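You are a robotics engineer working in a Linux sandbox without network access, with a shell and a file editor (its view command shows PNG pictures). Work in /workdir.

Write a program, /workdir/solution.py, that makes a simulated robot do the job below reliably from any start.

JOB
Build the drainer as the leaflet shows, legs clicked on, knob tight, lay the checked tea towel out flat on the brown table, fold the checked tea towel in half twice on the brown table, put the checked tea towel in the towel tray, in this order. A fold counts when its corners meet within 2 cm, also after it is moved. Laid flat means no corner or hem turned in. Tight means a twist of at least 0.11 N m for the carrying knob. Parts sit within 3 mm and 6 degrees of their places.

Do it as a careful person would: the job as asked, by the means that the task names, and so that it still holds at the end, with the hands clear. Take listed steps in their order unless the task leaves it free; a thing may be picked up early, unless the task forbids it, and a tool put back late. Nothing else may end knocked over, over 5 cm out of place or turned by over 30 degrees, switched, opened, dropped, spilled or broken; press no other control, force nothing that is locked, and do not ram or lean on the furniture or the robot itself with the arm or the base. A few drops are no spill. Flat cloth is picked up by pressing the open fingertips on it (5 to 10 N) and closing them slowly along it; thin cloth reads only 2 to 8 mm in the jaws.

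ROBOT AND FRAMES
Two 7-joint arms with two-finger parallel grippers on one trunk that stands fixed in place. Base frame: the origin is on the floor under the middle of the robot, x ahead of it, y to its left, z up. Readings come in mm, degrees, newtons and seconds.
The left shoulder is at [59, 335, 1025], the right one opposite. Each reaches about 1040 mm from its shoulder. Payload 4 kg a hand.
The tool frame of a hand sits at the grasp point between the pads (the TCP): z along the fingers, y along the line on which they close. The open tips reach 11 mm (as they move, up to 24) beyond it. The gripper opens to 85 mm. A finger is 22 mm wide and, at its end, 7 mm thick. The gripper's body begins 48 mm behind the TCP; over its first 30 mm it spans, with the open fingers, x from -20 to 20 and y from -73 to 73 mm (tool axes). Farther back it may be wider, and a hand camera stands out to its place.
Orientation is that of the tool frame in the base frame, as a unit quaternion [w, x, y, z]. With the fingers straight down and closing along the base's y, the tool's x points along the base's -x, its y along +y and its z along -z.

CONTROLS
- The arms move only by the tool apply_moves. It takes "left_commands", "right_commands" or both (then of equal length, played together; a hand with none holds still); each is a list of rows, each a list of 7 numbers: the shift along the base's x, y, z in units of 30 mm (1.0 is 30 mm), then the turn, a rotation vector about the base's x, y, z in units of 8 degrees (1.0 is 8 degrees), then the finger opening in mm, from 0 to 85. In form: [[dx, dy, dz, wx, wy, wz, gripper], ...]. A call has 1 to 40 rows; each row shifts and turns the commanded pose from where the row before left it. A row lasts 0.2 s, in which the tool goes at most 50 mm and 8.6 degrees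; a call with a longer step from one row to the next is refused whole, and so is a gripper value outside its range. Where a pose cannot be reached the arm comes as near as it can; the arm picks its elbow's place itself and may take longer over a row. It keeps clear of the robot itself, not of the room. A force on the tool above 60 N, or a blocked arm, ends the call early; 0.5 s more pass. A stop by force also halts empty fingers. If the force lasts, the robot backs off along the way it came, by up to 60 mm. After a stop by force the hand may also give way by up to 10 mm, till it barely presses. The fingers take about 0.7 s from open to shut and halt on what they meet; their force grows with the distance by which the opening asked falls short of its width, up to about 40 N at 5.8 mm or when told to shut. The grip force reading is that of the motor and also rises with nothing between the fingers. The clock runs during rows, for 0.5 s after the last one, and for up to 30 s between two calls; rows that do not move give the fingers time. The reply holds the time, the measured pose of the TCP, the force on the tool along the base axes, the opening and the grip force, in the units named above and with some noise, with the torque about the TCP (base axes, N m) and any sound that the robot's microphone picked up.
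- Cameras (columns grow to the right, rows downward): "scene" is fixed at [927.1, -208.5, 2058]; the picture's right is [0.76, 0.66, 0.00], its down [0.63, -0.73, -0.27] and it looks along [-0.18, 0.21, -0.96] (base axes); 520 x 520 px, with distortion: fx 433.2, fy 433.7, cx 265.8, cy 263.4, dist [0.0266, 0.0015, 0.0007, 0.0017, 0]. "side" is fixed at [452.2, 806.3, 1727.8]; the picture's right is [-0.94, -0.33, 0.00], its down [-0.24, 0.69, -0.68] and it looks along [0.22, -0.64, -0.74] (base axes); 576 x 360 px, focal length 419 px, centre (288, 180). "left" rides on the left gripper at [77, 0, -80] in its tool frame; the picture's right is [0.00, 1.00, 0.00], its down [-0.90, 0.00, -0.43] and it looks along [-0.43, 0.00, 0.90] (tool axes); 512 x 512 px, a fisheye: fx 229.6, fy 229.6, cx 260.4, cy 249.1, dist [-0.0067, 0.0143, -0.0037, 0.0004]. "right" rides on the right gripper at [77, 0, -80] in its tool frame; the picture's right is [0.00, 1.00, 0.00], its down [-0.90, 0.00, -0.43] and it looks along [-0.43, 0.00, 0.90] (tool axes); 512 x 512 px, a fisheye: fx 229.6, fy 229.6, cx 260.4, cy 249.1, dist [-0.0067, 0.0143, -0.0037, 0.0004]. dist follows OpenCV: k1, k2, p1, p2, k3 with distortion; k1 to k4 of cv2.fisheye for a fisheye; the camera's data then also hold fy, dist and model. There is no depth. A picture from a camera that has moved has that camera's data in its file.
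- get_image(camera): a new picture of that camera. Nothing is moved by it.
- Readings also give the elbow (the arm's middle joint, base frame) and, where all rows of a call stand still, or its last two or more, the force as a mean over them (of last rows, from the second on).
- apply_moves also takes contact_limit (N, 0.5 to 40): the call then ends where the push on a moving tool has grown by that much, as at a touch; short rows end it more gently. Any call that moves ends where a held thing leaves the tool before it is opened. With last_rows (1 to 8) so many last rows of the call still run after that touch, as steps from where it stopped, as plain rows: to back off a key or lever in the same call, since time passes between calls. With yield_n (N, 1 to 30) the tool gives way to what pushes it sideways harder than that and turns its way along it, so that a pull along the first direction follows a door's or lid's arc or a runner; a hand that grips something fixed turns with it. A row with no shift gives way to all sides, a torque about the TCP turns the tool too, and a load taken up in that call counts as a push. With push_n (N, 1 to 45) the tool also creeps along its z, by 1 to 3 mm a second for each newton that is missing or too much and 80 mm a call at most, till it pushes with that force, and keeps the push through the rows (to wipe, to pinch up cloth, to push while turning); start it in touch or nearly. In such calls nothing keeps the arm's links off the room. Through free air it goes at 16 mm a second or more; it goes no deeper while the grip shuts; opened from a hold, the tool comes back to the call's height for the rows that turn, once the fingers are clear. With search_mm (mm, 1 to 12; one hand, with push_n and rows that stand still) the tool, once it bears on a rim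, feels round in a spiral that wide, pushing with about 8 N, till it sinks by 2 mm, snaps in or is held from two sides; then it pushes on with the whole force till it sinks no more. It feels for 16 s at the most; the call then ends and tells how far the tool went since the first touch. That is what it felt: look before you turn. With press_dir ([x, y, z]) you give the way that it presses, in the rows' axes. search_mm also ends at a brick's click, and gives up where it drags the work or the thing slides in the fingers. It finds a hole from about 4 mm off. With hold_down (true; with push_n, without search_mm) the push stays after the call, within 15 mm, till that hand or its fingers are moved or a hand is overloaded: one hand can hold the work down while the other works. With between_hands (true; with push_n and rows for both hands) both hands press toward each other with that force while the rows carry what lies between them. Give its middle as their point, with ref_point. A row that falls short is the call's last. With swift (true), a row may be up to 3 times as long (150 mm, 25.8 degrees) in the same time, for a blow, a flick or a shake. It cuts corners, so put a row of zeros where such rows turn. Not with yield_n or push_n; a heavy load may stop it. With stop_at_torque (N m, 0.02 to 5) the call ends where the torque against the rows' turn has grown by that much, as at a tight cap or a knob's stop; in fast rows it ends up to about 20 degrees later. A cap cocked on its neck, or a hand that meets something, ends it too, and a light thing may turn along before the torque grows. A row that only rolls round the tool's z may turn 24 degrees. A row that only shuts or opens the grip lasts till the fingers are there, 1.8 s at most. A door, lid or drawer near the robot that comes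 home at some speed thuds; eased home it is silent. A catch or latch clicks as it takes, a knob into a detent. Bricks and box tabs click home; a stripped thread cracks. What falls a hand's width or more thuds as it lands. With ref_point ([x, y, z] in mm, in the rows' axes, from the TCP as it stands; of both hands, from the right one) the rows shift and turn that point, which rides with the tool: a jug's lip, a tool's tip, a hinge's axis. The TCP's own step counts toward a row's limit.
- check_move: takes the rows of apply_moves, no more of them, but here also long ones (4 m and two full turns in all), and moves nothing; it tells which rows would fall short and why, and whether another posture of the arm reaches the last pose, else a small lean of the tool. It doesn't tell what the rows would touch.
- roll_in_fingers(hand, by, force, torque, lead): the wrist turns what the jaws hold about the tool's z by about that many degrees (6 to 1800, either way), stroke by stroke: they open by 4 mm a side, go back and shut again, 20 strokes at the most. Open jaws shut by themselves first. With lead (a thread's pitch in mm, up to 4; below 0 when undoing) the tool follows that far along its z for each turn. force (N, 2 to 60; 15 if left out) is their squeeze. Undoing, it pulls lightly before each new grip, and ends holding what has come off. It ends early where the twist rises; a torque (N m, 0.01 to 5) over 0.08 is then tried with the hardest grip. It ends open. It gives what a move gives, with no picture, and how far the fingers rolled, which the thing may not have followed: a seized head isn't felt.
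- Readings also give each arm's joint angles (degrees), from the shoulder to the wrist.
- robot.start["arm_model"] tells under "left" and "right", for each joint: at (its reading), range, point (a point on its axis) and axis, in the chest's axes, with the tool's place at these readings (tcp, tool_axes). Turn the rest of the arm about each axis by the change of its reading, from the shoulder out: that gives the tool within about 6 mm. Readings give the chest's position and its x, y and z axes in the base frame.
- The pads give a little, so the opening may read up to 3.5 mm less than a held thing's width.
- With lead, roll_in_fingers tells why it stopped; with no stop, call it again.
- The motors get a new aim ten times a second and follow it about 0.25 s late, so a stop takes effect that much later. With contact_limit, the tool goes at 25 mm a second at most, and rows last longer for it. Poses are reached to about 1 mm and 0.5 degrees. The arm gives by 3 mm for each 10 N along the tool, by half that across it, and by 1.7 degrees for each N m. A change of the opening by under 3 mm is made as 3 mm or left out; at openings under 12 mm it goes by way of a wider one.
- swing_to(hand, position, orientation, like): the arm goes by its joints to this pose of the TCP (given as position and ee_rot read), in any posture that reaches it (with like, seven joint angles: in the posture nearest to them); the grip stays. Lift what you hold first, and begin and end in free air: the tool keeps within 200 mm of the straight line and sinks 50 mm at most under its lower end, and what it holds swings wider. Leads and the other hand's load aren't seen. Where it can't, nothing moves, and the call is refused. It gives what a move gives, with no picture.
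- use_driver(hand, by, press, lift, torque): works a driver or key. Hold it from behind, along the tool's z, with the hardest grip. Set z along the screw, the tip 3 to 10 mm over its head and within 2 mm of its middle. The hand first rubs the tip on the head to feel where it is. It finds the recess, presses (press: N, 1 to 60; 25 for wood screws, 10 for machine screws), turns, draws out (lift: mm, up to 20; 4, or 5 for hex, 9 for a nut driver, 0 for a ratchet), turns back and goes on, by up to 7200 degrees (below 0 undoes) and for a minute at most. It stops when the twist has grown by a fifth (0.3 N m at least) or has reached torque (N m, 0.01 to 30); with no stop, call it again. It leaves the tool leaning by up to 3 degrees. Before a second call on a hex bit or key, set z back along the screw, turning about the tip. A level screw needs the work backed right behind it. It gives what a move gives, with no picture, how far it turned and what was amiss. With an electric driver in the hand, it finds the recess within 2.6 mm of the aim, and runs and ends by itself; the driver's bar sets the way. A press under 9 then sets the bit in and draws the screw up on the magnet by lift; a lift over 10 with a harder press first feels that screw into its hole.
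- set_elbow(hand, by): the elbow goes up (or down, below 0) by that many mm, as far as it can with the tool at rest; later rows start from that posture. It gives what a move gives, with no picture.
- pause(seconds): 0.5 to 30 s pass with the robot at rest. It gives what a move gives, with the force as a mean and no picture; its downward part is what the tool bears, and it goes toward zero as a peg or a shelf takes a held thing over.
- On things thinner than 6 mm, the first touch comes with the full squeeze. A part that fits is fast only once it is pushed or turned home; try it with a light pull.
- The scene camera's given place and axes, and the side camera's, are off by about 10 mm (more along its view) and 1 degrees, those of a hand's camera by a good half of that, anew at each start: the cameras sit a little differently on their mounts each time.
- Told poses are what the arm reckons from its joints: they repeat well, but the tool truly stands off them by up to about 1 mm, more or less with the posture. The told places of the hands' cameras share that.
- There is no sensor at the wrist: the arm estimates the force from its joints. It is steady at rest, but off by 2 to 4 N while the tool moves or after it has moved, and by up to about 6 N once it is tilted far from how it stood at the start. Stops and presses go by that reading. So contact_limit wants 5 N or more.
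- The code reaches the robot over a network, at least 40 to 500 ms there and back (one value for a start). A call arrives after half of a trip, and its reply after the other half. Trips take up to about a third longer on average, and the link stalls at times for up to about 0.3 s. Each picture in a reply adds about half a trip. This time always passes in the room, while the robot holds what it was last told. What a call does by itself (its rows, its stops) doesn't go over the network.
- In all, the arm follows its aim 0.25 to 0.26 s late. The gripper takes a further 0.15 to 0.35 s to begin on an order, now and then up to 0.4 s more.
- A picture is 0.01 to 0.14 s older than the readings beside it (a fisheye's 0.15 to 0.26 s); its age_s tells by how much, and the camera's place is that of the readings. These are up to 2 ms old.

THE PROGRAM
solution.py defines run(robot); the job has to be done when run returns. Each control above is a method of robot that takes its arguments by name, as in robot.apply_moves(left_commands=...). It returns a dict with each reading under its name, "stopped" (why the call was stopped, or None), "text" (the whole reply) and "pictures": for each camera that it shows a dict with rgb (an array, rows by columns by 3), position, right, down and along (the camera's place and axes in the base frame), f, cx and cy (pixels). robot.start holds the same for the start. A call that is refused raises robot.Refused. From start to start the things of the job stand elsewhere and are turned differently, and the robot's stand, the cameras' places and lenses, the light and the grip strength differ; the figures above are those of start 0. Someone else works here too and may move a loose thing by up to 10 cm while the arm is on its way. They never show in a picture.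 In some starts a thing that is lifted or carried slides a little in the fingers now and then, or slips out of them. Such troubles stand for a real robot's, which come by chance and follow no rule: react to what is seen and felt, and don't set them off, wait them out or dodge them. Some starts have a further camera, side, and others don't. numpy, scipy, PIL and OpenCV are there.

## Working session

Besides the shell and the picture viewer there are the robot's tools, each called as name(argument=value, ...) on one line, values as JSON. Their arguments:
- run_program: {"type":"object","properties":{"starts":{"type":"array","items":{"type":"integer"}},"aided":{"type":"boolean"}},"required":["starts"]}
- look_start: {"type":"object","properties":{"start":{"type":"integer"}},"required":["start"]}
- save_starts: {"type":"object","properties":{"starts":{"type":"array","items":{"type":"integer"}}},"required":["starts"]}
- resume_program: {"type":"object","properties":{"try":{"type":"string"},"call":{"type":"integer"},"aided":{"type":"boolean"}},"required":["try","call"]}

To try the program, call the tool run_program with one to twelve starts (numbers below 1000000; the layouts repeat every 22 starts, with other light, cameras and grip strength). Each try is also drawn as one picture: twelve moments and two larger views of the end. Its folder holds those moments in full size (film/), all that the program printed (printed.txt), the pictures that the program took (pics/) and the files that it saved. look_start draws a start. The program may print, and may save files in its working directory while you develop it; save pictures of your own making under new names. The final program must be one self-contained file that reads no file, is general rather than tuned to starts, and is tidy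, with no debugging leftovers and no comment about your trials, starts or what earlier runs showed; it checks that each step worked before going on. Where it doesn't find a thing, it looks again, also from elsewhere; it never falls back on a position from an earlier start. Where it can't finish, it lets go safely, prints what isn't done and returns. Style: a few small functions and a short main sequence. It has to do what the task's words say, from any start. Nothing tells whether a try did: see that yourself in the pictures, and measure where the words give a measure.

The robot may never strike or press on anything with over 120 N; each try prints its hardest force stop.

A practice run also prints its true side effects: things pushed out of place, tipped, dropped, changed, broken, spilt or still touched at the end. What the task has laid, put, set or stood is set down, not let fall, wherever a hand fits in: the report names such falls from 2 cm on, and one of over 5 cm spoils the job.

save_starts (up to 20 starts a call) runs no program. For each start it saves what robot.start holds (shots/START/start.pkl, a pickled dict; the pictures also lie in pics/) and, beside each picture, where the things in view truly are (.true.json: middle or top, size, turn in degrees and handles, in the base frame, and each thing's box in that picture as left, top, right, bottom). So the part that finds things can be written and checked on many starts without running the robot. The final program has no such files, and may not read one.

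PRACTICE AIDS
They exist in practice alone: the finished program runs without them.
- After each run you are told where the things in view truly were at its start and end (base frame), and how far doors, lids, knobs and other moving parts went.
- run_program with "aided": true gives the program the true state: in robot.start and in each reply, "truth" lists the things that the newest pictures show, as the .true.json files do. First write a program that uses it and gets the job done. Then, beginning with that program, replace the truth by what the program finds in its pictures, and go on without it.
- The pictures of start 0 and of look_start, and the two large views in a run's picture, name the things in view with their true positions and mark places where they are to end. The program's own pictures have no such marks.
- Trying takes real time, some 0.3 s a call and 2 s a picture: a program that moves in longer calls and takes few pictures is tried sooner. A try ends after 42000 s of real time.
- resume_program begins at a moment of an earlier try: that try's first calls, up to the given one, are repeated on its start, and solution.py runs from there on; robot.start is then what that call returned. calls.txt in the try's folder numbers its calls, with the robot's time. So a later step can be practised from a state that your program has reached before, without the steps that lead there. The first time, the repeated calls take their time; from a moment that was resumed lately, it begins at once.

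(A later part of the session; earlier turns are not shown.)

View /workdir/scratch/strip035b.png

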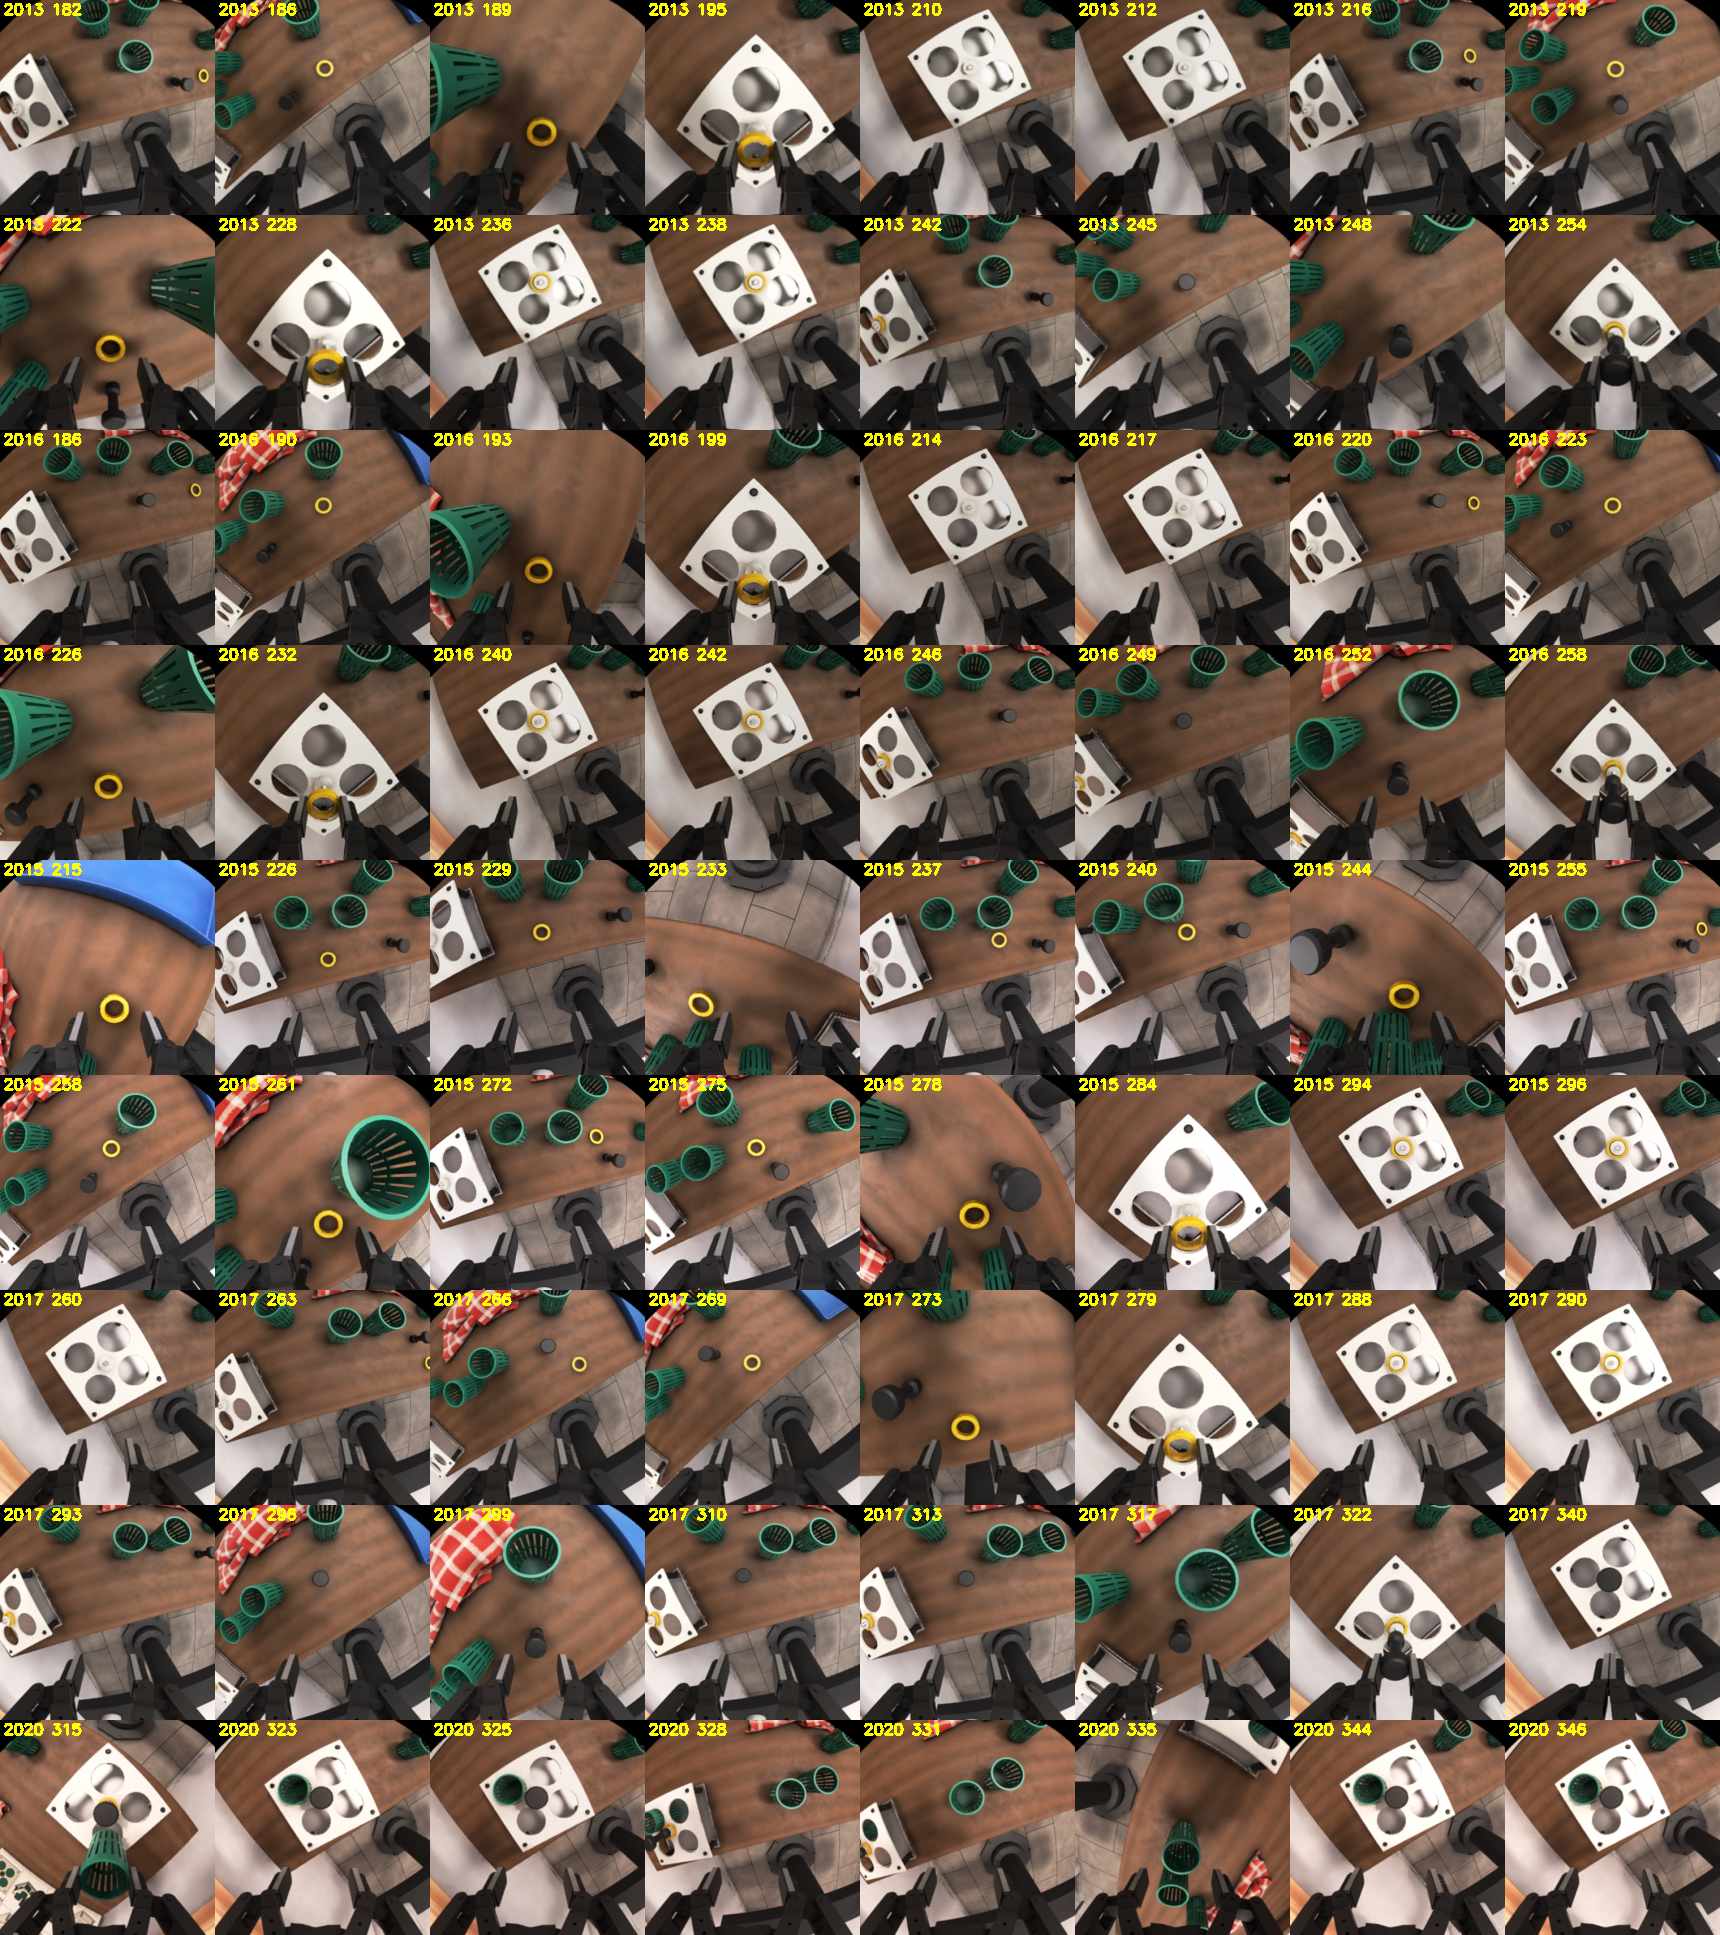

